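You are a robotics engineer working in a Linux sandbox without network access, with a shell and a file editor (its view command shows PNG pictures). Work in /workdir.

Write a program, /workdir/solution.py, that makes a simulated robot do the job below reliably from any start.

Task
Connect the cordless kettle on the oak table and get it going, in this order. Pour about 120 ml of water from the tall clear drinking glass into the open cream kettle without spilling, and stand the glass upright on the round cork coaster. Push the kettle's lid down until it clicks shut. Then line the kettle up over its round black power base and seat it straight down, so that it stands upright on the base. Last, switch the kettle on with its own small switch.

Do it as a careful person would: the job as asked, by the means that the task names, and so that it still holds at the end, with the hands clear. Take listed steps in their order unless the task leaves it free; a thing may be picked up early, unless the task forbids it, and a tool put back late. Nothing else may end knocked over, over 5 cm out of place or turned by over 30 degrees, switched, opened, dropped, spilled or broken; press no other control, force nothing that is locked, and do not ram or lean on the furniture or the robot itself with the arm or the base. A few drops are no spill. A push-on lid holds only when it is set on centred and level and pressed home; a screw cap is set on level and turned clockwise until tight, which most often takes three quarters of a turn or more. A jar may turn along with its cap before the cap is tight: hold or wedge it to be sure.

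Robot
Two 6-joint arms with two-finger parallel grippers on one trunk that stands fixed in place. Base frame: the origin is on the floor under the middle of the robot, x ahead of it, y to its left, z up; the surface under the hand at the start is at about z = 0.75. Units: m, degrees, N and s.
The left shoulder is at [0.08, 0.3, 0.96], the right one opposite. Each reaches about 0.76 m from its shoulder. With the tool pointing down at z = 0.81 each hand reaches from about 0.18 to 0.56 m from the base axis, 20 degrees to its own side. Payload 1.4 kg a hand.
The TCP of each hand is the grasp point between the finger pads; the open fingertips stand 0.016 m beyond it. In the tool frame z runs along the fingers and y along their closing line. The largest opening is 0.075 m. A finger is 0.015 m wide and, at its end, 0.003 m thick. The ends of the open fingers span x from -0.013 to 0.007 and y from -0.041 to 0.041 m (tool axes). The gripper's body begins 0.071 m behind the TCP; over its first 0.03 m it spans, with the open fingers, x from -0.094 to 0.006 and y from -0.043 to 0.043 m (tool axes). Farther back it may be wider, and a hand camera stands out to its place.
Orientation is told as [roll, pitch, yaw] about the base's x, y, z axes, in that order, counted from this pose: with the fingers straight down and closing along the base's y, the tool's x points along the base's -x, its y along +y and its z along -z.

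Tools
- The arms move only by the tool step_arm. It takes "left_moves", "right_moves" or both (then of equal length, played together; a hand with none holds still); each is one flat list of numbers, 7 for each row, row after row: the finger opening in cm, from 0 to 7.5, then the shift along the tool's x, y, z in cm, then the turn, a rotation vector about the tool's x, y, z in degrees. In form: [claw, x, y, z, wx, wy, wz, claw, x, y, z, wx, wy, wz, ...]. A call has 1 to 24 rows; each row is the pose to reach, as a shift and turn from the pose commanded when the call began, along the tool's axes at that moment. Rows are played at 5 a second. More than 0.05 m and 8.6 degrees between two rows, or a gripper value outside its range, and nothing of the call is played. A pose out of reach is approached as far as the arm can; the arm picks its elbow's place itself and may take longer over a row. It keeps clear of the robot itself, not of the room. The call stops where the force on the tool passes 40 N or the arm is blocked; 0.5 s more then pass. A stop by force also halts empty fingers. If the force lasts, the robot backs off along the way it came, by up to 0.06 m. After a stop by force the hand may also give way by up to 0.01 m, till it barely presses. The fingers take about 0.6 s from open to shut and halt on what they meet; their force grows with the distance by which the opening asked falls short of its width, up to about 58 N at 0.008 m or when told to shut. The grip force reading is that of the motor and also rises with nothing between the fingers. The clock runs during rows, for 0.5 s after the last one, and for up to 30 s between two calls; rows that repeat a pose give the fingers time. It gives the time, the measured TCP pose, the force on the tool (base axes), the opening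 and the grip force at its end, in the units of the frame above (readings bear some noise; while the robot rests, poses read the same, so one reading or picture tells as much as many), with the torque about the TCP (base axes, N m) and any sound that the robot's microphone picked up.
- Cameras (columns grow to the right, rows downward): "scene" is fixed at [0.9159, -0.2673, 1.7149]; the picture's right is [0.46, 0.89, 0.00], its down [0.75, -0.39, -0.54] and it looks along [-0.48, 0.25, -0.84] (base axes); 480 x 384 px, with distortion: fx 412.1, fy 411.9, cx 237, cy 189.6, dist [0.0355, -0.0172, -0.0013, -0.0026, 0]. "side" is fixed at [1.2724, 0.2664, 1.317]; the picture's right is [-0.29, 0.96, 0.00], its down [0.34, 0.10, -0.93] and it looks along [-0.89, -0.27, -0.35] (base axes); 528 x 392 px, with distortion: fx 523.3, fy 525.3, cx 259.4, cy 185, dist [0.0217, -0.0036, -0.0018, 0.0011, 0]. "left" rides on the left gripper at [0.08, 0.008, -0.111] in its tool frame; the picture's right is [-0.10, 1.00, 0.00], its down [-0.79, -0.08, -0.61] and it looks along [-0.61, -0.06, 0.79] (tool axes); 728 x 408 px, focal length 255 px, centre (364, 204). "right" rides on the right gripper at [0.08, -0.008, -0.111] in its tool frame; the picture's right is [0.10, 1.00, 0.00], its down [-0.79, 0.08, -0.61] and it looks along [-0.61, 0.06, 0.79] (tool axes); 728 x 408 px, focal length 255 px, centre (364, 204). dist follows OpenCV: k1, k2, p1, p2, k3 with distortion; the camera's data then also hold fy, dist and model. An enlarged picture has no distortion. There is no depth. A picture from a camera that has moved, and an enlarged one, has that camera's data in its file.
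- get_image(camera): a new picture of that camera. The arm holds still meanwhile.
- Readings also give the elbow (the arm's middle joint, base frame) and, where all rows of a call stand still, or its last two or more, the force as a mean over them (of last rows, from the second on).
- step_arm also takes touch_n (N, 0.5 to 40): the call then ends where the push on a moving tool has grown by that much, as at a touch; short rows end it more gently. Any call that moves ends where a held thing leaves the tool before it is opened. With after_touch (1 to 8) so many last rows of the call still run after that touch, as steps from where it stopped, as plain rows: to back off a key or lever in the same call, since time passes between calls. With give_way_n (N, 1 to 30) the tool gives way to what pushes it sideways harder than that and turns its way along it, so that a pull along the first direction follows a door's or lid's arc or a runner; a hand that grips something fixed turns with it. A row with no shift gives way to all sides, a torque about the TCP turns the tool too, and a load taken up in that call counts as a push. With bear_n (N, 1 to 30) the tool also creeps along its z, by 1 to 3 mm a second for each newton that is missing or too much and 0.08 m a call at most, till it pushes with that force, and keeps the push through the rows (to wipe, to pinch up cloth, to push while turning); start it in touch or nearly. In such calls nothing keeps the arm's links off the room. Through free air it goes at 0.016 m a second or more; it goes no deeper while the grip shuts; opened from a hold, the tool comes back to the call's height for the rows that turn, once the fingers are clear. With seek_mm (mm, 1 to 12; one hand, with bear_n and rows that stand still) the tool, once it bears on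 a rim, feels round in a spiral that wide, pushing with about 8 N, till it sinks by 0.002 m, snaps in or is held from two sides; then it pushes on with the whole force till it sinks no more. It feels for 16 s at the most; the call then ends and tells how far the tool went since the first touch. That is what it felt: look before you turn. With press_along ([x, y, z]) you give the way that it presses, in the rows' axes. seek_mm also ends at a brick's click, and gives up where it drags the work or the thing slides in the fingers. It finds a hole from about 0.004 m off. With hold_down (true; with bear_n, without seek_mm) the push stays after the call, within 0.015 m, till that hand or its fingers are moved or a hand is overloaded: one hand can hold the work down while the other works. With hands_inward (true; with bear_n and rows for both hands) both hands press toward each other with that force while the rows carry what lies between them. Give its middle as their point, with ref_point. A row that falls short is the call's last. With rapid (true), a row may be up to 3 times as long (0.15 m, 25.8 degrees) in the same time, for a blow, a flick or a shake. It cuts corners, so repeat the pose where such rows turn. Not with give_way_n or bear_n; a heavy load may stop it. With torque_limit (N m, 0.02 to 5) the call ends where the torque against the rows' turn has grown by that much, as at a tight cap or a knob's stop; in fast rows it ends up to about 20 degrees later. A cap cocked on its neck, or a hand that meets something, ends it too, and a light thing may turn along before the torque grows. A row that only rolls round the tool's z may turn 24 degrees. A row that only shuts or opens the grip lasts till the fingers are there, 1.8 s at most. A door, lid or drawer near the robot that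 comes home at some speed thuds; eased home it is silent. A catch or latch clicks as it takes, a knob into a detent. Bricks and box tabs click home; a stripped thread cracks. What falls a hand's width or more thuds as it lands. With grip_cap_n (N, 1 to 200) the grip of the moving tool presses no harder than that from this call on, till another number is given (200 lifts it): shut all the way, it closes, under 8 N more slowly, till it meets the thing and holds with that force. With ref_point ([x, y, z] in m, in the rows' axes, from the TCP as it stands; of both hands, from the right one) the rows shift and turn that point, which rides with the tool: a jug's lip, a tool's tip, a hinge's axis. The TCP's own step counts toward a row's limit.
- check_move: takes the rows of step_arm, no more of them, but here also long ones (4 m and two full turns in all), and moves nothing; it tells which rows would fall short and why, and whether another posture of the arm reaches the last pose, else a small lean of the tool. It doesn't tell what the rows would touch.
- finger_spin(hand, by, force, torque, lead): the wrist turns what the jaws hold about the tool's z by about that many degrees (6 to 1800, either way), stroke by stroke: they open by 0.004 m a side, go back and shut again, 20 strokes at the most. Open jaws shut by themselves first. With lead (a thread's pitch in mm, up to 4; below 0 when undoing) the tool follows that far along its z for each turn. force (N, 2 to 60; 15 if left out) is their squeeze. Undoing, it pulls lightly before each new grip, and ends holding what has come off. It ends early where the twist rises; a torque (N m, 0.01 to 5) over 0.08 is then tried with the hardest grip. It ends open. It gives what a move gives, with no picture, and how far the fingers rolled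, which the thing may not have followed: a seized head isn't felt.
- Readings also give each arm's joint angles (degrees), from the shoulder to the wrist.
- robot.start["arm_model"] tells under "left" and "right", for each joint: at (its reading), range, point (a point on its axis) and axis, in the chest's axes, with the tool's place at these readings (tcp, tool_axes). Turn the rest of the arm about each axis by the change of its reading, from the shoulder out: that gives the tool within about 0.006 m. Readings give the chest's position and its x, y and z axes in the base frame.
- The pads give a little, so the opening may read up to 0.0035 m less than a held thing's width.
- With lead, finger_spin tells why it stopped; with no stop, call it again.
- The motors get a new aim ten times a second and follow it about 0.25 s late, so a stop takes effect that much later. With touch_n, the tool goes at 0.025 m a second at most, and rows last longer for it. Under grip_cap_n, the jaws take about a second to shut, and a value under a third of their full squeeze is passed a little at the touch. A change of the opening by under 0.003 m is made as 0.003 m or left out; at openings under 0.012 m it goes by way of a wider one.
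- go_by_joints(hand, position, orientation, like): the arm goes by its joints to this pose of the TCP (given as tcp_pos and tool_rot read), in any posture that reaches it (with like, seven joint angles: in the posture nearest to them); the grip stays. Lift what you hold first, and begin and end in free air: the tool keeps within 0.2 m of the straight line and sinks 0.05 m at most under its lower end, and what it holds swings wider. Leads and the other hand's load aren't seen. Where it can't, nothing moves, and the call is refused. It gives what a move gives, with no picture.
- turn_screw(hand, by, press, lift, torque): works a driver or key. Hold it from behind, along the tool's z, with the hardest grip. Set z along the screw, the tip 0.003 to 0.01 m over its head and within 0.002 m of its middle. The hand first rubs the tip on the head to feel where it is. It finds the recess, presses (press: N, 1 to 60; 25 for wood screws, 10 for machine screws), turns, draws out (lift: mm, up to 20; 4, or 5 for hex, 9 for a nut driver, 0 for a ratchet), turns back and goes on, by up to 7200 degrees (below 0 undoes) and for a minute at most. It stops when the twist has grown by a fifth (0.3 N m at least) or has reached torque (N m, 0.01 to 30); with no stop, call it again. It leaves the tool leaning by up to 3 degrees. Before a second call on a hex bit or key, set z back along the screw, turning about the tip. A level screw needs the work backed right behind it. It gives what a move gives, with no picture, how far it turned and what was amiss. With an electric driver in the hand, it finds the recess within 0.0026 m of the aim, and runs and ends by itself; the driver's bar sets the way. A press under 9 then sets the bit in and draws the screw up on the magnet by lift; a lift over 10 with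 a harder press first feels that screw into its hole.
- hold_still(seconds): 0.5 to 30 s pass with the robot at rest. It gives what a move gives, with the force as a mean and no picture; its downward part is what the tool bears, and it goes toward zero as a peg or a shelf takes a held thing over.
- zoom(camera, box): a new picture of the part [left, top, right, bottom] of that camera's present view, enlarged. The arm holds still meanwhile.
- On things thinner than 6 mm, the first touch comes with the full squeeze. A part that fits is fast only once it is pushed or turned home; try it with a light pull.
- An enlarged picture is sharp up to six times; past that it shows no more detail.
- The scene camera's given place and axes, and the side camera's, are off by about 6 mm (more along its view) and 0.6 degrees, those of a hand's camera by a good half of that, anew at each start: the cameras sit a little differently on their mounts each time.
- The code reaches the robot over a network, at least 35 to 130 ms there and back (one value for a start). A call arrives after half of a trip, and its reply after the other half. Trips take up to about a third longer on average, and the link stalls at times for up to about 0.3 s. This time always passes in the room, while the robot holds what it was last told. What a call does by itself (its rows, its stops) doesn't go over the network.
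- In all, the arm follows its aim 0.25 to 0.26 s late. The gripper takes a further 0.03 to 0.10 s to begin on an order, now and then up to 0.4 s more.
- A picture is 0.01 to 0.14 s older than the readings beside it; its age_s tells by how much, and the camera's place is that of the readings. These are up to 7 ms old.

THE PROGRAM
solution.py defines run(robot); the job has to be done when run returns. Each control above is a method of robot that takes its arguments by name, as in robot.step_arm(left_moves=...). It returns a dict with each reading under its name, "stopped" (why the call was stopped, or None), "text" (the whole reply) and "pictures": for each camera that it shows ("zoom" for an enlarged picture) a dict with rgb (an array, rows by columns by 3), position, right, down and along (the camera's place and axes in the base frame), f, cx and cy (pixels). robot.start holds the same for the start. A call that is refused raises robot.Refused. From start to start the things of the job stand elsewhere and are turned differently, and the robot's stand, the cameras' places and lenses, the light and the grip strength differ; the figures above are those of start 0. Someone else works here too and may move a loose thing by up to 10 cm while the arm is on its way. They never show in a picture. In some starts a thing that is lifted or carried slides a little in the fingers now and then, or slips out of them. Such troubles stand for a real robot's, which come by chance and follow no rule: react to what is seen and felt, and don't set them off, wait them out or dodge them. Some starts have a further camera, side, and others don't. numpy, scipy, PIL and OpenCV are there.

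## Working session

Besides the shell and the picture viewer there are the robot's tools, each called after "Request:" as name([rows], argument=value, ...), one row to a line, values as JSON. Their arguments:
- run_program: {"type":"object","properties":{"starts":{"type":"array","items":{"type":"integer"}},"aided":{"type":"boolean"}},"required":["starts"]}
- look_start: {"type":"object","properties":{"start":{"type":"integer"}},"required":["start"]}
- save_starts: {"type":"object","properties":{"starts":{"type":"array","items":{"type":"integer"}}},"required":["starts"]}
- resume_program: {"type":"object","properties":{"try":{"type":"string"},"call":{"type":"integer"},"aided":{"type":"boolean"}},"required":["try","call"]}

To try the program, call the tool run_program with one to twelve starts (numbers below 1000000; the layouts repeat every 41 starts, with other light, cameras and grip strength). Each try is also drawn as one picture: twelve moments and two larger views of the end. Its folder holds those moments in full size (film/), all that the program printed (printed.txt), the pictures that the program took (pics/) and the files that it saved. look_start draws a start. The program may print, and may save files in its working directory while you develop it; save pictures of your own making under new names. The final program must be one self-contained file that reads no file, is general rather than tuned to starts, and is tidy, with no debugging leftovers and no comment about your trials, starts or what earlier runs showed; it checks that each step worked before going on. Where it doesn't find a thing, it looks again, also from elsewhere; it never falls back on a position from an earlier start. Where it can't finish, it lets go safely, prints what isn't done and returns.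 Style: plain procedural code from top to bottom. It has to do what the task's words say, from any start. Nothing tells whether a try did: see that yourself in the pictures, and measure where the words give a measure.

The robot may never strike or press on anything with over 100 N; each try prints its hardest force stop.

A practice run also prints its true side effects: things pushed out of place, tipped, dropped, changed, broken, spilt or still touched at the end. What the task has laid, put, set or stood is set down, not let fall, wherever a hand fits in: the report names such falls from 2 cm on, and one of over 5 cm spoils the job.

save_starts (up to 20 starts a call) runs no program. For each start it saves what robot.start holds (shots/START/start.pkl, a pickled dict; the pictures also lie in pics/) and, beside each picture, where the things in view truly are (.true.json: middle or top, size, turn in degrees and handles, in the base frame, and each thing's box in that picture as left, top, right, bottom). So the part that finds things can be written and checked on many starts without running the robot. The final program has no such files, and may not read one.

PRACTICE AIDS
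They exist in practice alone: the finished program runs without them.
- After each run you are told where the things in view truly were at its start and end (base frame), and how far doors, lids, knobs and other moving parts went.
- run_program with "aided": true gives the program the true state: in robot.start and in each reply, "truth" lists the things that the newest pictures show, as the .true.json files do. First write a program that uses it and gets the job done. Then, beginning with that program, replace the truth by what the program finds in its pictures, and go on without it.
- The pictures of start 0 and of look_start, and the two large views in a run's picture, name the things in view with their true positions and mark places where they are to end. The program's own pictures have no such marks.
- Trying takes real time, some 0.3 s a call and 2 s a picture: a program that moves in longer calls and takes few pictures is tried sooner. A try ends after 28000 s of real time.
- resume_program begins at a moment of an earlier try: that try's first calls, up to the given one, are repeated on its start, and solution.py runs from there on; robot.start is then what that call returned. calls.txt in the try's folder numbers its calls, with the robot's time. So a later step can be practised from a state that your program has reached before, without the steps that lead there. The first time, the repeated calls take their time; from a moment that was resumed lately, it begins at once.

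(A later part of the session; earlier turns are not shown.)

```bash
cd /workdir; ls; ls runs runs/005_start0; cat runs/005_start0/printed.txt | head -300
```

```text
dev
pics
runs
shots
solution.py
start0
v
runs:
003_start0
004_start0
005_start0

runs/005_start0:
calls.txt
film
film.png
log.pkl
pics
printed.txt
solution.py
5 pre t 7.5 pos [ 0.4425 -0.2308  0.8847] dp [ 2.7 -0.1  4.6] q [  8.8  14.8 161.9 -75.5   2.9   1.5] dq [ 0.1 -0.5 -0.4  0.3 -0.3 -0.4] F [0.6, 0.4, 3.3] M [-0.02, 0.04, -0.03] w 0.0749 0.1 []
7 in t 9.0 pos [ 0.5084 -0.2205  0.8827] dp [-0.4 -1.   3.5] q [  8.8  23.4 146.2 -68.5   3.    1.5] dq [-0.  -0.4  0.4 -0.7 -0.1 -0.5] F [-3.5, -1.0, 3.1] M [-0.02, -0.08, -0.03] w 0.0749 0.1 []
9 grip t 10.6 pos [ 0.509  -0.2195  0.8827] dp [0.2 0.  3.5] q [  8.9  23.5 146.  -68.4   3.    1.9] dq [ 0.1 -0.3  0.2 -0.6 -0.1 -0.1] F [-2.2, -1.1, 3.1] M [-0.1, 0.09, -0.04] w 0.0597 58.6 []
      tall glass {'centre': [0.517, -0.221, 0.838], 'yaw': -180.0, 'tilt': 1, 'foot_top_z': [0.75, 0.927]}
11 lift t 12.1 pos [ 0.4916 -0.2231  0.907 ] dp [-18.   -3.2 -42.7] q [  8.7   9.5 143.9 -44.    3.1   1.8] dq [-0.   2.2  2.   3.5 -0.1 -0.2] F [1.7, 0.0, -9.6] M [0.02, -0.2, -0.03] w 0.0597 57.6 []
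      tall glass {'centre': [0.494, -0.225, 0.86], 'yaw': -179.0, 'tilt': 8, 'foot_top_z': [0.768, 0.952]}
14 0 t 15.7 pos [ 0.6579 -0.1279  0.9485] dp [ -8.9  -2.3 -54.3] q [  6.   44.1  81.8 -17.   43.8 -11.9] dq [ 0.2  2.6  1.7  4.4 -1.7 -0. ] F [-3.0, 0.5, -8.2] M [0.0, -0.04, -0.1] w 0.0597 58.1 []
      tall glass {'centre': [0.666, -0.123, 0.899], 'yaw': -140.0, 'tilt': 3, 'foot_top_z': [0.809, 0.989]}
18 60 t 19.7 pos [ 0.6285 -0.0984  1.0073] dp [ -0.8  -1.8 -65.5] q [ 16.9  30.  106.9 -41.5  22.3 -61.2] dq [-0.2  2.9  0.9  6.6 -0.1  1.9] F [7.1, 1.8, -5.3] M [0.11, 0.29, -0.05] w 0.0597 58.0 []
      tall glass {'centre': [0.657, -0.111, 0.966], 'yaw': -133.0, 'tilt': 57, 'foot_top_z': [0.89, 1.042]}
21 70 t 22.0 pos [ 0.6217 -0.0926  1.0066] dp [0. 0. 0.] q [ 18.4  30.1 109.9 -46.1  20.5 -68.6] dq [ 0.   0.   0.  -0.1 -0.   0. ] F [-0.7, -0.5, -0.1] M [0.07, 0.14, 0.06] w 0.0597 58.1 ['stops so far: 1', 'stopped in row 5 (right hand): the arm was blocked; the commanded pose is now the measured one']
      tall glass {'centre': [0.653, -0.106, 0.972], 'yaw': -131.0, 'tilt': 66, 'foot_top_z': [0.906, 1.039]}
24 75 t 24.6 pos [ 0.6178 -0.0923  1.007 ] dp [0. 0. 0.] q [ 19.   29.9 111.5 -47.9  19.2 -73.4] dq [ 0.  0. -0.  0. -0.  0.] F [-1.4, -0.7, -1.2] M [-0.01, 0.32, 0.03] w 0.0597 58.1 ['stops so far: 2', 'stopped in row 7 (right hand): the arm was blocked; the commanded pose is now the measured one']
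      tall glass {'centre': [0.65, -0.105, 0.975], 'yaw': -131.0, 'tilt': 71, 'foot_top_z': [0.915, 1.035]}
27 78 t 27.4 pos [ 0.6173 -0.0912  1.0083] dp [0. 0. 0.] q [ 19.3  30.1 111.9 -48.9  18.8 -76. ] dq [ 0.  -0.   0.   0.1  0.  -0. ] F [-0.8, -0.6, -0.1] M [-0.01, 0.41, 0.04] w 0.0597 57.9 ['stops so far: 3', 'stopped in row 7 (right hand): the arm was blocked; the commanded pose is now the measured one']
      tall glass {'centre': [0.649, -0.105, 0.976], 'yaw': -130.0, 'tilt': 74, 'foot_top_z': [0.92, 1.033]}
30 80 t 30.1 pos [ 0.6164 -0.0919  1.0099] dp [0. 0. 0.] q [ 19.3  30.5 112.6 -51.2  18.8 -77.9] dq [-0.   0.  -0.1 -0.   0.1  0. ] F [1.4, -0.2, -0.9] M [0.1, 0.24, -0.01] w 0.0597 58.1 ['stops so far: 4', 'stopped in row 7 (right hand): the arm was blocked; the commanded pose is now the measured one']
      tall glass {'centre': [0.649, -0.105, 0.979], 'yaw': -130.0, 'tilt': 76, 'foot_top_z': [0.925, 1.032]}
34 hold t 32.9 pos [ 0.6164 -0.0919  1.0099] dp [0. 0. 0.] q [ 19.3  30.5 112.6 -51.3  18.8 -77.9] dq [-0.   0.  -0.1 -0.1  0.1  0. ] F [0.5, 0.7, -0.2] M [0.07, 0.41, 0.03] w 0.0597 57.6 ['stops so far: 4']
36 hold t 35.6 pos [ 0.6163 -0.0919  1.0099] dp [-0.1  0.   0. ] q [ 19.3  30.5 112.6 -51.3  18.8 -77.9] dq [-0.   0.  -0.1 -0.1  0.1  0. ] F [0.0, 0.8, -0.2] M [0.04, 0.42, 0.04] w 0.0597 58.8 ['stops so far: 4']
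38 0 t 39.9 pos [ 0.6608 -0.1197  1.0195] dp [-5.7 -0.   1.5] q [  6.9  38.4  83.8 -25.   43.6 -13.6] dq [ 0.3 -1.6  2.5 -0.9 -0.8 -0.2] F [-10.2, -1.4, -3.9] M [-0.03, -0.1, -0.08] w 0.0597 58.0 ['stops so far: 4']
      tall glass {'centre': [0.678, -0.113, 0.972], 'yaw': -138.0, 'tilt': 10, 'foot_top_z': [0.878, 1.066]}
42 over t 43.5 pos [ 0.6127 -0.2142  0.9281] dp [ -2.4   1.8 -14.6] q [  7.4  29.7 118.6 -48.6   4.6   1.1] dq [ 0.3  1.6  0.7 -1.5 -0.2 -0.6] F [1.6, -0.4, -4.1] M [-0.05, -0.03, 0.04] w 0.0597 58.3 ['stops so far: 4']
      tall glass {'centre': [0.621, -0.212, 0.879], 'yaw': -179.0, 'tilt': 2, 'foot_top_z': [0.79, 0.968]}
43 down t 45.1 pos [ 0.6144 -0.2145  0.9147] dp [-1.5  1.2 -7.8] q [  7.4  32.1 118.7 -51.2   4.5   1.1] dq [ 0.3  0.7  0.1 -0.  -0.2 -0.6] F [-2.2, -1.0, -1.5] M [-0.05, 0.15, 0.01] w 0.0597 58.5 ['stops so far: 4']
      tall glass {'centre': [0.623, -0.212, 0.867], 'yaw': -179.0, 'tilt': 2, 'foot_top_z': [0.778, 0.956]}
44 down t 46.2 pos [ 0.6153 -0.2143  0.9052] dp [-1.1  1.3 -7.2] q [  7.3  33.9 118.8 -52.9   4.5   1.1] dq [ 0.2  0.7 -0.   0.2 -0.2 -0.6] F [-3.1, 0.1, -2.1] M [-0.04, 0.04, 0.03] w 0.0597 58.0 ['stops so far: 4']
      tall glass {'centre': [0.624, -0.212, 0.857], 'yaw': -179.0, 'tilt': 2, 'foot_top_z': [0.768, 0.946]}
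45 down t 47.2 pos [ 0.6159 -0.2143  0.8989] dp [-0.7  1.3 -8.4] q [  7.3  35.  118.7 -53.9   4.5   1.1] dq [ 0.2  1.  -0.2  0.2 -0.2 -0.6] F [-5.1, -0.1, -1.7] M [-0.02, 0.05, 0.05] w 0.0597 58.3 ['stops so far: 4']
      tall glass {'centre': [0.624, -0.212, 0.851], 'yaw': -179.0, 'tilt': 2, 'foot_top_z': [0.762, 0.94]}
46 down t 48.2 pos [ 0.6163 -0.2144  0.8949] dp [-0.5  1.1 -7.4] q [  7.3  35.8 118.8 -54.9   4.5   1.1] dq [ 0.2  0.9 -0.2  0.1 -0.2 -0.6] F [-3.6, 0.5, -1.6] M [-0.08, 0.08, 0.02] w 0.0597 58.6 ['stops so far: 4']
      tall glass {'centre': [0.625, -0.212, 0.847], 'yaw': -179.0, 'tilt': 2, 'foot_top_z': [0.758, 0.936]}
47 open t 49.2 pos [ 0.626  -0.2134  0.9181] dp [ 9.2  2.1 15.8] q [  7.2  35.8 117.7 -58.8   4.7   1.1] dq [ 0.1  0.9 -1.3 -3.8 -0.  -0.6] F [-1.2, 0.4, -2.5] M [-0.08, 0.11, 0.01] w 0.0746 0.1 ['stops so far: 4']
      tall glass {'centre': [0.628, -0.211, 0.844], 'yaw': -179.0, 'tilt': 0, 'foot_top_z': [0.756, 0.932]}
55 lid50 t 60.2 pos [ 0.5553 -0.0297  1.0344] dp [ 0.6  2.5 -0.9] q [-32.3  40.5  49.7  39.2  -8.3  12.4] dq [ 0.3 -0.4  1.  -0.6 -0.5  0.3] F [-7.3, 5.6, -3.9] M [-0.04, -0.04, -0.06] w 0.0601 0.0 ['heard: click', 'stops so far: 4']
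      kettle lid {'centre': [0.568, -0.037, 0.949], 'now': -0.0}
57 back t 61.5 pos [ 0.548  -0.0231  1.0382] dp [ 4.1 -2.  -9.8] q [-32.1  38.3  52.1  39.7  -8.3  12.5] dq [ 0.1  1.5 -0.5 -0.3 -0.2  0.1] F [5.8, -3.5, 2.8] M [-0.03, -0.03, -0.04] w 0.0601 0.0 ['stops so far: 4']
      kettle lid {'centre': [0.568, -0.037, 0.949], 'now': -0.0}
58 lid40 t 62.9 pos [ 0.5624 -0.038   1.0239] dp [ 0.2  2.  -2.1] q [-32.6  44.   46.   39.7  -8.   12.2] dq [ 0.3 -0.   0.5 -0.1 -0.5  0.3] F [-7.4, 6.0, -2.5] M [0.01, -0.02, -0.03] w 0.0601 0.0 ['stops so far: 4']
      kettle lid {'centre': [0.568, -0.037, 0.949], 'now': -0.0}
WARN left [-33.1959  60.8291  13.6282  56.0705  -6.906   11.1397]
      kettle lid {'centre': [0.568, -0.037, 0.949], 'now': -0.0}
      kettle {'centre': [0.548, -0.017, 0.848], 'yaw': 136.0, 'tilt': 0, 'foot_top_z': [0.75, 0.946]}
behind40 [-28.1829  26.216  109.2017  -4.3253 -12.052   10.3204]
66 grip t 70.2 pos [0.4884 0.0349 0.8718] dp [-2.4  4.3 -4.3] q [-29.8  26.7 108.5  -3.2  -9.5  13.5] dq [ 0.4 -0.1  0.8  0.1 -0.4  0.1] F [-4.3, 2.4, -0.5] M [0.02, -0.19, 0.03] w 0.0221 57.9 ['stops so far: 4']
      kettle {'centre': [0.548, -0.017, 0.848], 'yaw': 136.0, 'tilt': 0, 'foot_top_z': [0.75, 0.946]}
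68 lift t 72.1 pos [0.4814 0.0413 0.8752] dp [ -9.7  10.3 -41. ] q [-29.8  26.5 104.8   5.5  -8.9  13.9] dq [0.3 3.6 1.5 0.5 0.3 0.5] F [1.0, -1.0, -10.3] M [-0.06, -0.25, -0.01] w 0.0221 58.1 ['stops so far: 4']
      kettle {'centre': [0.54, -0.011, 0.849], 'yaw': 136.0, 'tilt': 1, 'foot_top_z': [0.75, 0.948]}
69 settle t 73.1 pos [0.4837 0.0383 0.9028] dp [-15.2  14.3 -56.3] q [-29.8  23.5 103.9   6.9  -8.9  13. ] dq [0.3 4.2 1.9 2.8 0.8 0.1] F [0.4, -0.8, -10.1] M [0.06, -0.16, 0.05] w 0.0218 57.7 ['stops so far: 4']
      kettle {'centre': [0.539, -0.012, 0.863], 'yaw': 137.0, 'tilt': 9, 'foot_top_z': [0.749, 0.977]}
70 settle t 74.1 pos [0.4872 0.0346 0.9129] dp [-18.2  16.1 -61.9] q [-30.   22.8 103.6   6.2  -9.2  13.1] dq [ 0.2  4.1  2.   4.4  1.  -0.2] F [9.2, -5.1, -9.0] M [0.1, 0.17, 0.02] w 0.0218 57.6 ['stops so far: 4']
      kettle {'centre': [0.541, -0.014, 0.867], 'yaw': 136.0, 'tilt': 12, 'foot_top_z': [0.749, 0.986]}
71 held t 77.7 pos [0.4872 0.0345 0.9132] dp [-18.2  16.  -61.6] q [-30.   22.7 103.6   6.2  -9.2  13.1] dq [ 0.2  4.   2.   4.4  1.  -0.2] F [3.9, -1.8, -8.4] M [0.11, 0.07, 0.05] w 0.0218 57.9 ['stops so far: 4']
      kettle {'centre': [0.541, -0.014, 0.868], 'yaw': 136.0, 'tilt': 12, 'foot_top_z': [0.749, 0.987]}
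75 down t 81.8 pos [0.4816 0.0397 0.8717] dp [-10.6   7.8  -4.9] q [-29.7  25.9 108.6  -0.5  -9.3  13.3] dq [ 0.2 -0.9  0.7  3.2  0.1 -0.1] F [-7.3, 4.9, 3.8] M [0.06, -0.1, -0.05] w 0.0218 58.0 ['stops so far: 4']
      kettle {'centre': [0.54, -0.013, 0.848], 'yaw': 137.0, 'tilt': 0, 'foot_top_z': [0.75, 0.946]}
      kettle {'centre': [0.54, -0.013, 0.848], 'yaw': 137.0, 'tilt': 0, 'foot_top_z': [0.75, 0.946]}
steep70 [-31.2341  44.744   60.906   54.7378  -3.9992  11.0744]
82 grip t 90.2 pos [0.4864 0.033  0.904 ] dp [1.2 0.7 1.1] q [-32.8  45.2  58.9  55.6  -1.5  14.3] dq [ 0.3 -0.3  0.3 -0.3 -0.4 -0. ] F [-5.4, 3.0, -0.2] M [-0.38, -0.57, 0.05] w 0.0215 58.0 ['stops so far: 4']
      kettle {'centre': [0.54, -0.013, 0.848], 'yaw': 137.0, 'tilt': 0, 'foot_top_z': [0.75, 0.946]}
84 lift t 92.2 pos [0.4844 0.0355 0.9147] dp [ -1.    2.8 -28.3] q [-32.7  48.9  49.5  64.5  -1.4  14.4] dq [ 0.3  2.3  1.9 -1.4 -0.3  0. ] F [-13.0, 8.0, -12.1] M [0.05, -0.06, 0.02] w 0.0215 58.0 ['stops so far: 4']
      kettle {'centre': [0.535, -0.01, 0.854], 'yaw': 137.0, 'tilt': 3, 'foot_top_z': [0.749, 0.958]}
85 settle t 93.0 pos [0.4765 0.0413 0.9224] dp [ -9.5  10.5 -46. ] q [-32.6  48.7  47.8  68.3  -1.5  14.3] dq [ 0.4  3.9  2.5  0.9 -0.  -0.1] F [9.8, -6.1, -6.0] M [0.26, 0.04, 0.02] w 0.0215 58.6 ['stops so far: 4']
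      kettle {'centre': [0.524, -0.003, 0.857], 'yaw': 137.0, 'tilt': 6, 'foot_top_z': [0.748, 0.967]}
86 settle t 93.7 pos [0.4761 0.04   0.9235] dp [-18.   16.6 -63.9] q [-32.9  48.7  47.7  68.3  -1.3  14.4] dq [ 0.3  5.4  3.1  3.2  0.5 -0.2] F [0.6, 0.5, -13.4] M [0.4, 0.3, 0.06] w 0.0215 58.3 ['stops so far: 4']
      kettle {'centre': [0.524, -0.003, 0.857], 'yaw': 137.0, 'tilt': 6, 'foot_top_z': [0.748, 0.967]}
87 held t 97.3 pos [0.4753 0.0403 0.9237] dp [-18.8  16.9 -63.7] q [-32.9  48.7  47.7  68.5  -1.3  14.4] dq [ 0.3  5.4  3.1  3.4  0.5 -0.2] F [1.3, 0.7, -12.0] M [0.4, 0.31, 0.04] w 0.0215 57.9 ['stops so far: 4']
      kettle {'centre': [0.523, -0.003, 0.858], 'yaw': 137.0, 'tilt': 6, 'foot_top_z': [0.748, 0.967]}
91 down t 101.1 pos [0.4756 0.0407 0.9109] dp [-10.4   8.   11. ] q [-32.7  44.5  58.2  59.6  -1.5  14.4] dq [ 0.1 -1.5 -0.1  3.6  0.3 -0. ] F [-7.0, 4.1, 4.3] M [-0.5, -0.71, -0.09] w 0.0215 58.6 ['stops so far: 4']
      kettle {'centre': [0.525, -0.005, 0.852], 'yaw': 137.0, 'tilt': 3, 'foot_top_z': [0.749, 0.956]}
      kettle {'centre': [0.522, -0.002, 0.848], 'yaw': 136.0, 'tilt': 0, 'foot_top_z': [0.75, 0.946]}
behind20 [-26.0654  23.2853 135.8673 -48.2178 -16.8197   6.3168]
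98 grip t 110.6 pos [0.4675 0.0455 0.8754] dp [-1.8  2.5 -2.4] q [-28.1  23.2 134.8 -48.  -13.6   9. ] dq [ 0.3 -0.1  0.5 -0.2 -0.3 -0.2] F [-1.8, 2.1, 2.1] M [-0.11, 0.02, -0.13] w 0.0211 57.7 ['stops so far: 4']
      kettle {'centre': [0.522, -0.002, 0.848], 'yaw': 136.0, 'tilt': 0, 'foot_top_z': [0.75, 0.946]}
100 lift t 112.4 pos [0.4622 0.0496 0.8881] dp [ -7.1   6.1 -30.1] q [-28.2  18.5 133.2 -38.  -13.1   9.1] dq [ 0.1  2.9  1.2 -0.1  0.3 -0.1] F [7.2, -3.5, -11.6] M [-0.26, -0.48, 0.09] w 0.0211 57.6 ['stops so far: 4']
      kettle {'centre': [0.515, 0.002, 0.854], 'yaw': 137.0, 'tilt': 4, 'foot_top_z': [0.749, 0.96]}
101 settle t 113.2 pos [0.4582 0.054  0.8932] dp [-14.7  11.4 -49.9] q [-27.9  16.2 133.1 -34.3 -13.2   9.3] dq [ 0.1  3.2  1.8  3.2  0.9 -0.1] F [2.4, -1.7, -10.2] M [-0.13, -0.29, 0.02] w 0.0211 57.7 ['stops so far: 4']
      kettle {'centre': [0.508, 0.006, 0.857], 'yaw': 137.0, 'tilt': 5, 'foot_top_z': [0.748, 0.965]}
102 settle t 114.0 pos [0.4584 0.0535 0.8939] dp [-21.1  16.1 -69. ] q [-28.   16.2 133.1 -34.4 -13.2   9.4] dq [ 0.   3.6  2.3  6.4  1.4 -0.1] F [0.6, -1.2, -9.7] M [0.06, -0.06, 0.0] w 0.0211 57.6 ['stops so far: 4']
      kettle {'centre': [0.508, 0.006, 0.857], 'yaw': 137.0, 'tilt': 5, 'foot_top_z': [0.748, 0.965]}
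103 held t 117.6 pos [0.4582 0.0533 0.8939] dp [-21.3  15.9 -69. ] q [-28.   16.2 133.1 -34.3 -13.1   9.4] dq [ 0.   3.6  2.3  6.5  1.5 -0.1] F [0.4, -0.7, -9.6] M [0.08, -0.04, 0.03] w 0.0211 58.4 ['stops so far: 4']
      kettle {'centre': [0.508, 0.006, 0.857], 'yaw': 137.0, 'tilt': 5, 'foot_top_z': [0.748, 0.965]}
107 down t 121.5 pos [0.4658 0.0469 0.8749] dp [-1.1 -0.4  3. ] q [-27.9  22.9 135.1 -47.6 -14.    9.2] dq [ 0.1 -0.5  0.2 -0.1 -0.3 -0.1] F [-5.2, 3.2, 5.0] M [0.11, 0.25, -0.15] w 0.0211 57.6 ['stops so far: 4']
      kettle {'centre': [0.519, -0.002, 0.848], 'yaw': 136.0, 'tilt': 0, 'foot_top_z': [0.75, 0.946]}
      kettle {'centre': [0.519, -0.002, 0.848], 'yaw': 136.0, 'tilt': 0, 'foot_top_z': [0.75, 0.946]}
side55 [-17.278   38.4457  91.0392  36.5126 -58.9817  73.7758]
114 grip t 131.4 pos [0.4524 0.0446 0.8606] dp [1.6 2.2 2.4] q [-18.6  39.1  90.   36.4 -57.2  75.2] dq [ 0.6  0.2 -0.5  0.4 -0.9 -0.9] F [1.1, 0.8, 1.2] M [-0.31, 0.39, 0.16] w 0.0231 58.3 ['stops so far: 4']
      kettle {'centre': [0.515, -0.008, 0.851], 'yaw': 132.0, 'tilt': 3, 'foot_top_z': [0.746, 0.956]}
116 lift t 133.1 pos [0.4489 0.0481 0.8691] dp [ -2.4   5.6 -29. ] q [-18.8  38.7  87.4  41.9 -55.8  75.3] dq [ 0.4  3.1  1.2 -1.7  0.5 -0.9] F [1.1, -1.4, -8.2] M [-0.39, 0.22, 0.21] w 0.0228 57.9 ['stops so far: 4']
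      kettle {'centre': [0.51, -0.005, 0.853], 'yaw': 131.0, 'tilt': 3, 'foot_top_z': [0.748, 0.958]}
117 settle t 134.0 pos [0.44   0.0533 0.8793] dp [-13.4  15.2 -50.2] q [-19.   36.7  87.3  46.1 -53.9  75.7] dq [ 0.4  4.2  2.6  0.7  3.1 -1.6] F [1.7, -1.1, -11.9] M [0.0, 0.35, 0.06] w 0.0224 58.6 ['stops so far: 4']
      kettle {'centre': [0.499, 0.0, 0.858], 'yaw': 131.0, 'tilt': 6, 'foot_top_z': [0.746, 0.969]}
118 settle t 135.0 pos [0.4421 0.0501 0.8871] dp [-21.6  22.  -66.1] q [-19.3  36.   86.8  45.9 -54.2  75.5] dq [ 0.2  4.6  3.5  2.9  5.3 -2.6] F [-1.1, 0.2, -11.3] M [0.36, 0.45, -0.05] w 0.0221 58.1 ['stops so far: 4']
      kettle {'centre': [0.498, -0.001, 0.863], 'yaw': 129.0, 'tilt': 10, 'foot_top_z': [0.744, 0.981]}
119 held t 138.6 pos [0.4421 0.05   0.8875] dp [-21.6  21.9 -65.7] q [-19.3  36.   86.8  45.9 -54.2  75.5] dq [ 0.2  4.6  3.5  2.9  5.3 -2.6] F [0.4, -0.9, -12.0] M [0.27, 0.41, -0.04] w 0.0221 57.1 ['stops so far: 4']
      kettle {'centre': [0.498, -0.001, 0.863], 'yaw': 129.0, 'tilt': 10, 'foot_top_z': [0.744, 0.982]}
123 down t 142.8 pos [0.4475 0.0475 0.8724] dp [-5.3  5.2 12.1] q [-18.1  37.6  90.2  38.8 -58.6  75.5] dq [ 1.  -1.2  0.   2.7 -2.1 -0.9] F [-1.0, 7.2, 6.5] M [-0.57, 0.04, 0.13] w 0.0218 57.9 ['stops so far: 4']
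      kettle {'centre': [0.505, -0.004, 0.857], 'yaw': 128.0, 'tilt': 6, 'foot_top_z': [0.746, 0.967]}
      kettle {'centre': [0.503, 0.005, 0.848], 'yaw': 131.0, 'tilt': 0, 'foot_top_z': [0.75, 0.946]}
```

```bash
cd /workdir; cat dev/kin.py dev/xmove.py dev/xcal.py dev/e2.py
```

```text
import numpy as np
from scipy.spatial.transform import Rotation

TABLE = 0.75
UP = np.array([0.0, 0.0, 1.0])
SIDE = {"left": 1.0, "right": -1.0}
TOOL_DOWN = np.diag([-1.0, 1.0, -1.0])
UPPER, FORE, FORE_BEND, WRIST = 0.264, 0.25224, np.radians(13.76), 0.074
TCP_FROM_WRIST = np.array([0.0442, 0.0, 0.1664])
LOW = np.radians([-148, -88, 2, -88, -88, -118])
HIGH = np.radians([148, 118, 175, 88, 88, 118])


def unit(v):
    return np.asarray(v, float) / np.linalg.norm(v, axis=-1, keepdims=True)


def turn(vector):
    return Rotation.from_rotvec(vector).as_matrix()


def turn_of(matrix):
    return Rotation.from_matrix(matrix).as_rotvec()


def rx(a):
    c, s = np.cos(a), np.sin(a)
    return np.array([[1, 0, 0], [0, c, -s], [0, s, c]])


def ry(a):
    c, s = np.cos(a), np.sin(a)
    return np.array([[c, 0, s], [0, 1, 0], [-s, 0, c]])


def rz(a):
    c, s = np.cos(a), np.sin(a)
    return np.array([[c, -s, 0], [s, c, 0], [0, 0, 1]])


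def wrap(a):
    return (a + np.pi) % (2 * np.pi) - np.pi


def pose(position, axes=np.eye(3)):
    T = np.eye(4)
    T[:3, :3], T[:3, 3] = axes, position
    return T


def inverse(T):
    return pose(-T[:3, :3].T @ T[:3, 3], T[:3, :3].T)


def apply(T, points):
    return np.asarray(points) @ T[:3, :3].T + T[:3, 3]


def read_pose(reply, hand):
    axes = Rotation.from_euler("xyz", reply[hand + "_tool_rot"], degrees=True).as_matrix()
    return pose(reply[hand + "_tcp_pos"], axes @ TOOL_DOWN)


def read_joints(reply, hand):
    q, s = np.radians(reply[hand + "_joint angles"]), SIDE[hand]
    return np.array([-s * q[0], q[1], q[3], q[4], s * (q[5] - np.pi / 2), -s * q[6]])


def chain(hand, q):
    """Shoulder, elbow, wrist pitch joint, wrist centre, and the pose of the TCP."""
    swing = rz(q[0])
    shoulder = np.array([0.06, 0.3 * SIDE[hand], 0.96]) + 0.02 * swing[:, 0]
    elbow = shoulder + UPPER * (swing @ ry(q[1]))[:, 2]
    knuckle = elbow + FORE * (swing @ ry(q[1] + q[2] - FORE_BEND))[:, 2]
    link = swing @ ry(q[1] + q[2] + q[3])
    wrist = knuckle + WRIST * link[:, 2]
    axes = link @ rx(-q[4]) @ rz(q[5])
    return np.array([shoulder, elbow, knuckle, wrist]), pose(wrist + axes @ TCP_FROM_WRIST, axes)


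def solve_arm(hand, T):
    """The joint angles (elbow up) that put the TCP at T, or None if it is out of reach."""
    axes = T[:3, :3]
    w = T[:3, 3] - axes @ TCP_FROM_WRIST - [0.06, 0.3 * SIDE[hand], 0.96]
    swing = np.arctan2(w[1], w[0])
    local = rz(-swing) @ axes
    side = np.arcsin(np.clip(local[1, 2], -1, 1))
    pitch = np.arctan2(local[0, 2], local[2, 2]) % (2 * np.pi)
    rest = (ry(pitch) @ rx(-side)).T @ local
    out, up = np.hypot(w[0], w[1]) - 0.02 - WRIST * np.sin(pitch), w[2] - WRIST * np.cos(pitch)
    c = (out ** 2 + up ** 2 - UPPER ** 2 - FORE ** 2) / (2 * UPPER * FORE)
    if abs(c) > 1:
        return None
    bend = np.arccos(c)
    lift = np.arctan2(out, up) - np.arctan2(FORE * np.sin(bend), UPPER + FORE * np.cos(bend))
    return np.array([swing, lift, bend + FORE_BEND, wrap(pitch - lift - bend - FORE_BEND), side,
                     np.arctan2(rest[1, 0], rest[0, 0])])
import pickle, time
S = {"log": []}
np.set_printoptions(precision=4, suppress=True, linewidth=200)

def begin(robot):
    S["robot"], S["reply"] = robot, robot.start
    S["cmd"] = {h: read_pose(robot.start, h) for h in SIDE}
    S["claw"] = {h: 7.5 for h in SIDE}
    S["truth"] = {}
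    note_truth(robot.start)

def note_truth(r):
    for t in r.get("truth") or []:
        S["truth"][t["name"] + ("_top" if "top" in t else "")] = t

def call(name, **kw):
    r = getattr(S["robot"], name)(**kw)
    if "left_tcp_pos" in r: S["reply"] = r
    note_truth(r)
    S["log"].append(dict(name=name, kw=kw, r=r, reply={k: v for k, v in S["reply"].items() if k not in ("pictures","truth")}, cmd={h: S["cmd"][h].copy() for h in SIDE}, truth=dict(S["truth"])))
    return r

def extra(r):
    return [l for l in r["text"].split("\n") if not l.startswith(("left_", "right_", "chest", "time", "left joints", "right joints"))]

def show(hand, label=""):
    r = S["reply"]; T = read_pose(r, hand); C = S["cmd"][hand]; qc = solve_arm(hand, C)
    print(len(S["log"]), label, "t", r["time"], "pos", T[:3, 3], "dp", ((T[:3, 3] - C[:3, 3]) * 1000).round(1), "q", np.degrees(read_joints(r, hand)).round(1), "dq", None if qc is None else np.degrees(read_joints(r, hand) - qc).round(1),
          "F", r[hand + "_force"], "M", r[hand + "_wrist_torque"], "w", r[hand + "_grip_width"], r[hand + "_gripper_force"], extra(r))

def play(hand, poses, claw=None, **opts):
    if claw is not None: S["claw"][hand] = claw
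    r = None
    for i in range(0, len(poses), 24):
        part = poses[i:i + 24]; inv = inverse(S["cmd"][hand]); rows = []
        for T in part:
            D = inv @ T
            rows += [S["claw"][hand], *(D[:3, 3] * 100), *np.degrees(turn_of(D[:3, :3]))]
        S["cmd"][hand] = part[-1]
        r = call("step_arm", **{hand + "_moves": [float(v) for v in rows]}, **opts)
        if r["stopped"]:
            S["cmd"][hand] = read_pose(r, hand); break
    return r

def line(A, B, step=0.04, angle=7.0):
    w = turn_of(A[:3, :3].T @ B[:3, :3]); d = B[:3, 3] - A[:3, 3]
    n = int(max(1, np.ceil(max(np.linalg.norm(d) / step, np.degrees(np.linalg.norm(w)) / angle))))
    return [pose(A[:3, 3] + d * t, A[:3, :3] @ turn(w * t)) for t in np.arange(1, n + 1) / n]

def go_line(hand, T, step=0.04, angle=7.0, **opts):
    return play(hand, line(S["cmd"][hand], T, step, angle), **opts)

def go_joint(hand, T, step=0.04, angle=7.0, **opts):
    a, b = solve_arm(hand, S["cmd"][hand]), solve_arm(hand, T)
    assert b is not None and (b > LOW).all() and (b < HIGH).all(), (hand, None if b is None else np.degrees(b))
    n = 1
    while True:
        P = [chain(hand, a + (b - a) * t)[1] for t in np.arange(n + 1) / n]
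        if all(len(line(A, B, step, angle)) == 1 for A, B in zip(P, P[1:])): break
        n += 1
    return play(hand, P[1:], **opts)

def tool(p, yaw, down, roll=0):
    """down: degrees below the horizon that the fingers point."""
    return pose(p, rz(np.radians(yaw)) @ ry(np.radians(90 + down)) @ rz(np.radians(roll)))

def shifted(T, d):
    T = T.copy(); T[:3, 3] += d; return T

def finish():
    pickle.dump(S["log"], open("log.pkl", "wb"))
def delta(x): return pose(x[:3],turn(x[3:6]))
def BB(h):
    b=pose([0.06,0.3*SIDE[h],0.92]); return b@delta(np.array(CAL[h][12:]))@inverse(b)
def tocmd(h,T):
    q=ik(h,inverse(BB(h))@T)-CAL[h][:6]
    if slack(q)<-3: print('WARN',h,np.degrees(q))
    return chain(h,q)[1]
def true(h): return BB(h)@chain(h,read_joints(S['reply'],h)+CAL[h][:6])[1]
OFFS={h:np.zeros(6) for h in SIDE}
def withoff(h,T): return chain(h,ik(h,tocmd(h,T))+OFFS[h])[1]
def path(h,Ts,step=0.03,angle=6,**o):
    P=[];A=S['cmd'][h]
    for T in Ts: B=withoff(h,T); P+=line(A,B,step,angle); A=B
    return play(h,P,**o)
def settle(h,T,n=1):
    for _ in range(n):
        OFFS[h]=OFFS[h]+(ik(h,tocmd(h,T))-read_joints(S['reply'],h)); path(h,[T])
def claw(h,c,**o): return play(h,[S['cmd'][h]],claw=c,**o)
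def tr(*names):
    for n in names:
        t=S['truth'][n]; print('     ',n,{k:t[k] for k in ('centre','yaw','tilt','now','foot_top_z') if k in t})
def kpose():
    t=S['truth']['kettle']; a=np.radians(t['yaw']); return pose(np.array([t['centre'][0],t['centre'][1],0.75])-0.0315*np.array([np.cos(a),np.sin(a),0]),rz(a))
def zoom_at(cam,p,size):
    v=S['robot'].start['pictures'][cam]; d=np.array(p)-v['position']; z=d@v['along']; u,w=v['cx']+v['f']*(d@v['right'])/z,v['cy']+v['f']*(d@v['down'])/z; r=size*v['f']/z/2
    H,W=v['rgb'].shape[:2]
    return call('zoom',camera=cam,box=[int(max(0,u-r*1.25)),int(max(0,w-r)),int(min(W,u+r*1.25)),int(min(H,w+r))])
def run(robot):
  begin(robot)
  try:
    for h in SIDE: go_line(h,shifted(S['cmd'][h],[0,0,0.1]))
    K=kpose(); h='right'; g=S['truth']['tall glass']['centre']; c=S['truth']['coaster']['centre']
    G=at(z=0.115)@tool4(0,15); G0=at(g[0],g[1],0.75)@rot(2,np.radians(10))
    go_joint(h,tocmd(h,G0@at(-0.08,0,0.1)@G)); path(h,[G0@at(-0.07)@G]); settle(h,G0@at(-0.07)@G); show(h,'pre'); call('get_image',camera=h)
    path(h,[G0@G],step=0.02); show(h,'in'); call('get_image',camera=h); claw(h,0); show(h,'grip'); tr('tall glass'); call('get_image',camera=h)
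    path(h,[at(z=0.07)@G0@G],step=0.02); show(h,'lift'); tr('tall glass'); call('get_image',camera=h)
    al=np.radians([0,30,50,62,75,88]); inset=np.array([-0.1,-0.085,-0.055,-0.022,-0.02,-0.02]); up=np.array([0.02,0.02,0.02,0.008,0,0])
    def P(a):
        a=np.radians(a); return at(*K[:2,3],0.946)@rot(2,np.radians(140))@at(np.interp(a,al,inset),0,0.045+np.interp(a,al,up))@rot(1,a)@at(-0.03,0,-0.176)@rot(2,np.radians(-90))@G
    go_joint(h,withoff(h,P(0)),step=0.025,angle=5); settle(h,P(0)); show(h,'0'); tr('tall glass'); zoom_at('side',P(0)[:3,3],0.22); call('get_image',camera=h)
    path(h,[P(a) for a in range(5,61,5)]); settle(h,P(60)); show(h,'60'); tr('tall glass'); zoom_at('side',P(60)[:3,3],0.3); call('get_image',camera=h)
    for a0,a1 in ((60,70),(70,75),(75,78),(78,80)):
        path(h,[P(a) for a in np.linspace(a0,a1,6)[1:]]); show(h,str(a1)); tr('tall glass'); zoom_at('side',P(a1)[:3,3],0.3); call('get_image',camera=h)
    zoom_at('scene',P(80)[:3,3],0.3)
    for i in range(2): call('hold_still',seconds=2); show(h,'hold'); zoom_at('side',P(80)[:3,3],0.3)
    path(h,[P(a) for a in range(75,-1,-5)]); show(h,'0'); tr('tall glass'); zoom_at('side',P(0)[:3,3],0.22); call('get_image',camera=h)
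    C0=at(c[0],c[1],0.756)@rot(2,np.radians(10))@G
    go_joint(h,withoff(h,at(z=0.03)@C0),step=0.025,angle=5); settle(h,at(z=0.03)@C0); show(h,'over'); tr('tall glass')
    for z in (0.01,0,-0.005,-0.01): path(h,[at(z=z)@C0],step=0.005); show(h,'down'); tr('tall glass')
    claw(h,7.5); show(h,'open'); tr('tall glass'); path(h,[C0@at(z=-0.0),at(-0.07)@C0,at(-0.1,0,0.15)@C0]); zoom_at('side',[c[0],c[1],0.84],0.22); zoom_at('scene',[c[0],c[1],0.84],0.2)
    go_joint(h,tool([0.3,-0.3,1.05],20,50))
    # lid
    h='left'
    def L(a,d=0): return pose((K@lidT(np.radians(a))@[-0.02,0,0.204+d,1])[:3],(K@tool4(180,40))[:3,:3])@at(z=-0.014)
    go_joint(h,tocmd(h,L(82,0.06)),claw=6); settle(h,L(82,0.06)); call('get_image',camera=h)
    path(h,[L(82,0.01)]+[L(a) for a in range(80,49,-6)],step=0.015); show(h,'lid50'); tr('kettle lid'); zoom_at('side',[*K[:2,3],0.98],0.25)
    path(h,[L(50,0.02)],step=0.01); show(h,'back'); tr('kettle lid')
    for a in (40,20,10,5,0,-3,-6,-10,-14):
        path(h,[L(a)],step=0.01); show(h,'lid%d'%a); tr('kettle lid')
        if S['truth']['kettle lid']['now']<0.3: break
    path(h,[L(0,0.06)]); tr('kettle lid','kettle'); zoom_at('side',[*K[:2,3],0.95],0.15); zoom_at('scene',[*K[:2,3],0.95],0.2)
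    for name,g in [('behind40',at(0.112,0,0.125)@tool4(180,40)),('steep70',at(0.108,0,0.148)@tool4(180,70)),('behind20',at(0.112,0,0.12)@tool4(180,20)),('side55',at(0.124,0,0.12)@tool4(125,30)@at(z=0.012))]:
        K=kpose(); T=K@g; OFFS[h]=np.zeros(6); print(name,np.degrees(ik(h,T)))
        path(h,[at(z=0.03)@T@at(z=-0.08)],claw=5); path(h,[T@at(z=-0.05)]); settle(h,T@at(z=-0.05)); path(h,[T],step=0.015); claw(h,0); show(h,'grip'); tr('kettle'); call('get_image',camera=h)
        path(h,[at(z=0.04)@T],step=0.008); show(h,'lift'); tr('kettle')
        for i in range(2): settle(h,at(z=0.04)@T); show(h,'settle'); tr('kettle')
        call('hold_still',seconds=3); show(h,'held'); tr('kettle'); zoom_at('side',[*K[:2,3],0.9],0.35); call('get_image',camera=h)
        path(h,[T],step=0.008); OFFS[h]=np.zeros(6); path(h,[T],step=0.008,angle=2); show(h,'down'); tr('kettle'); claw(h,5); path(h,[T@at(z=-0.06),at(z=0.03)@T@at(z=-0.09)]); tr('kettle')
  finally: finish()
```

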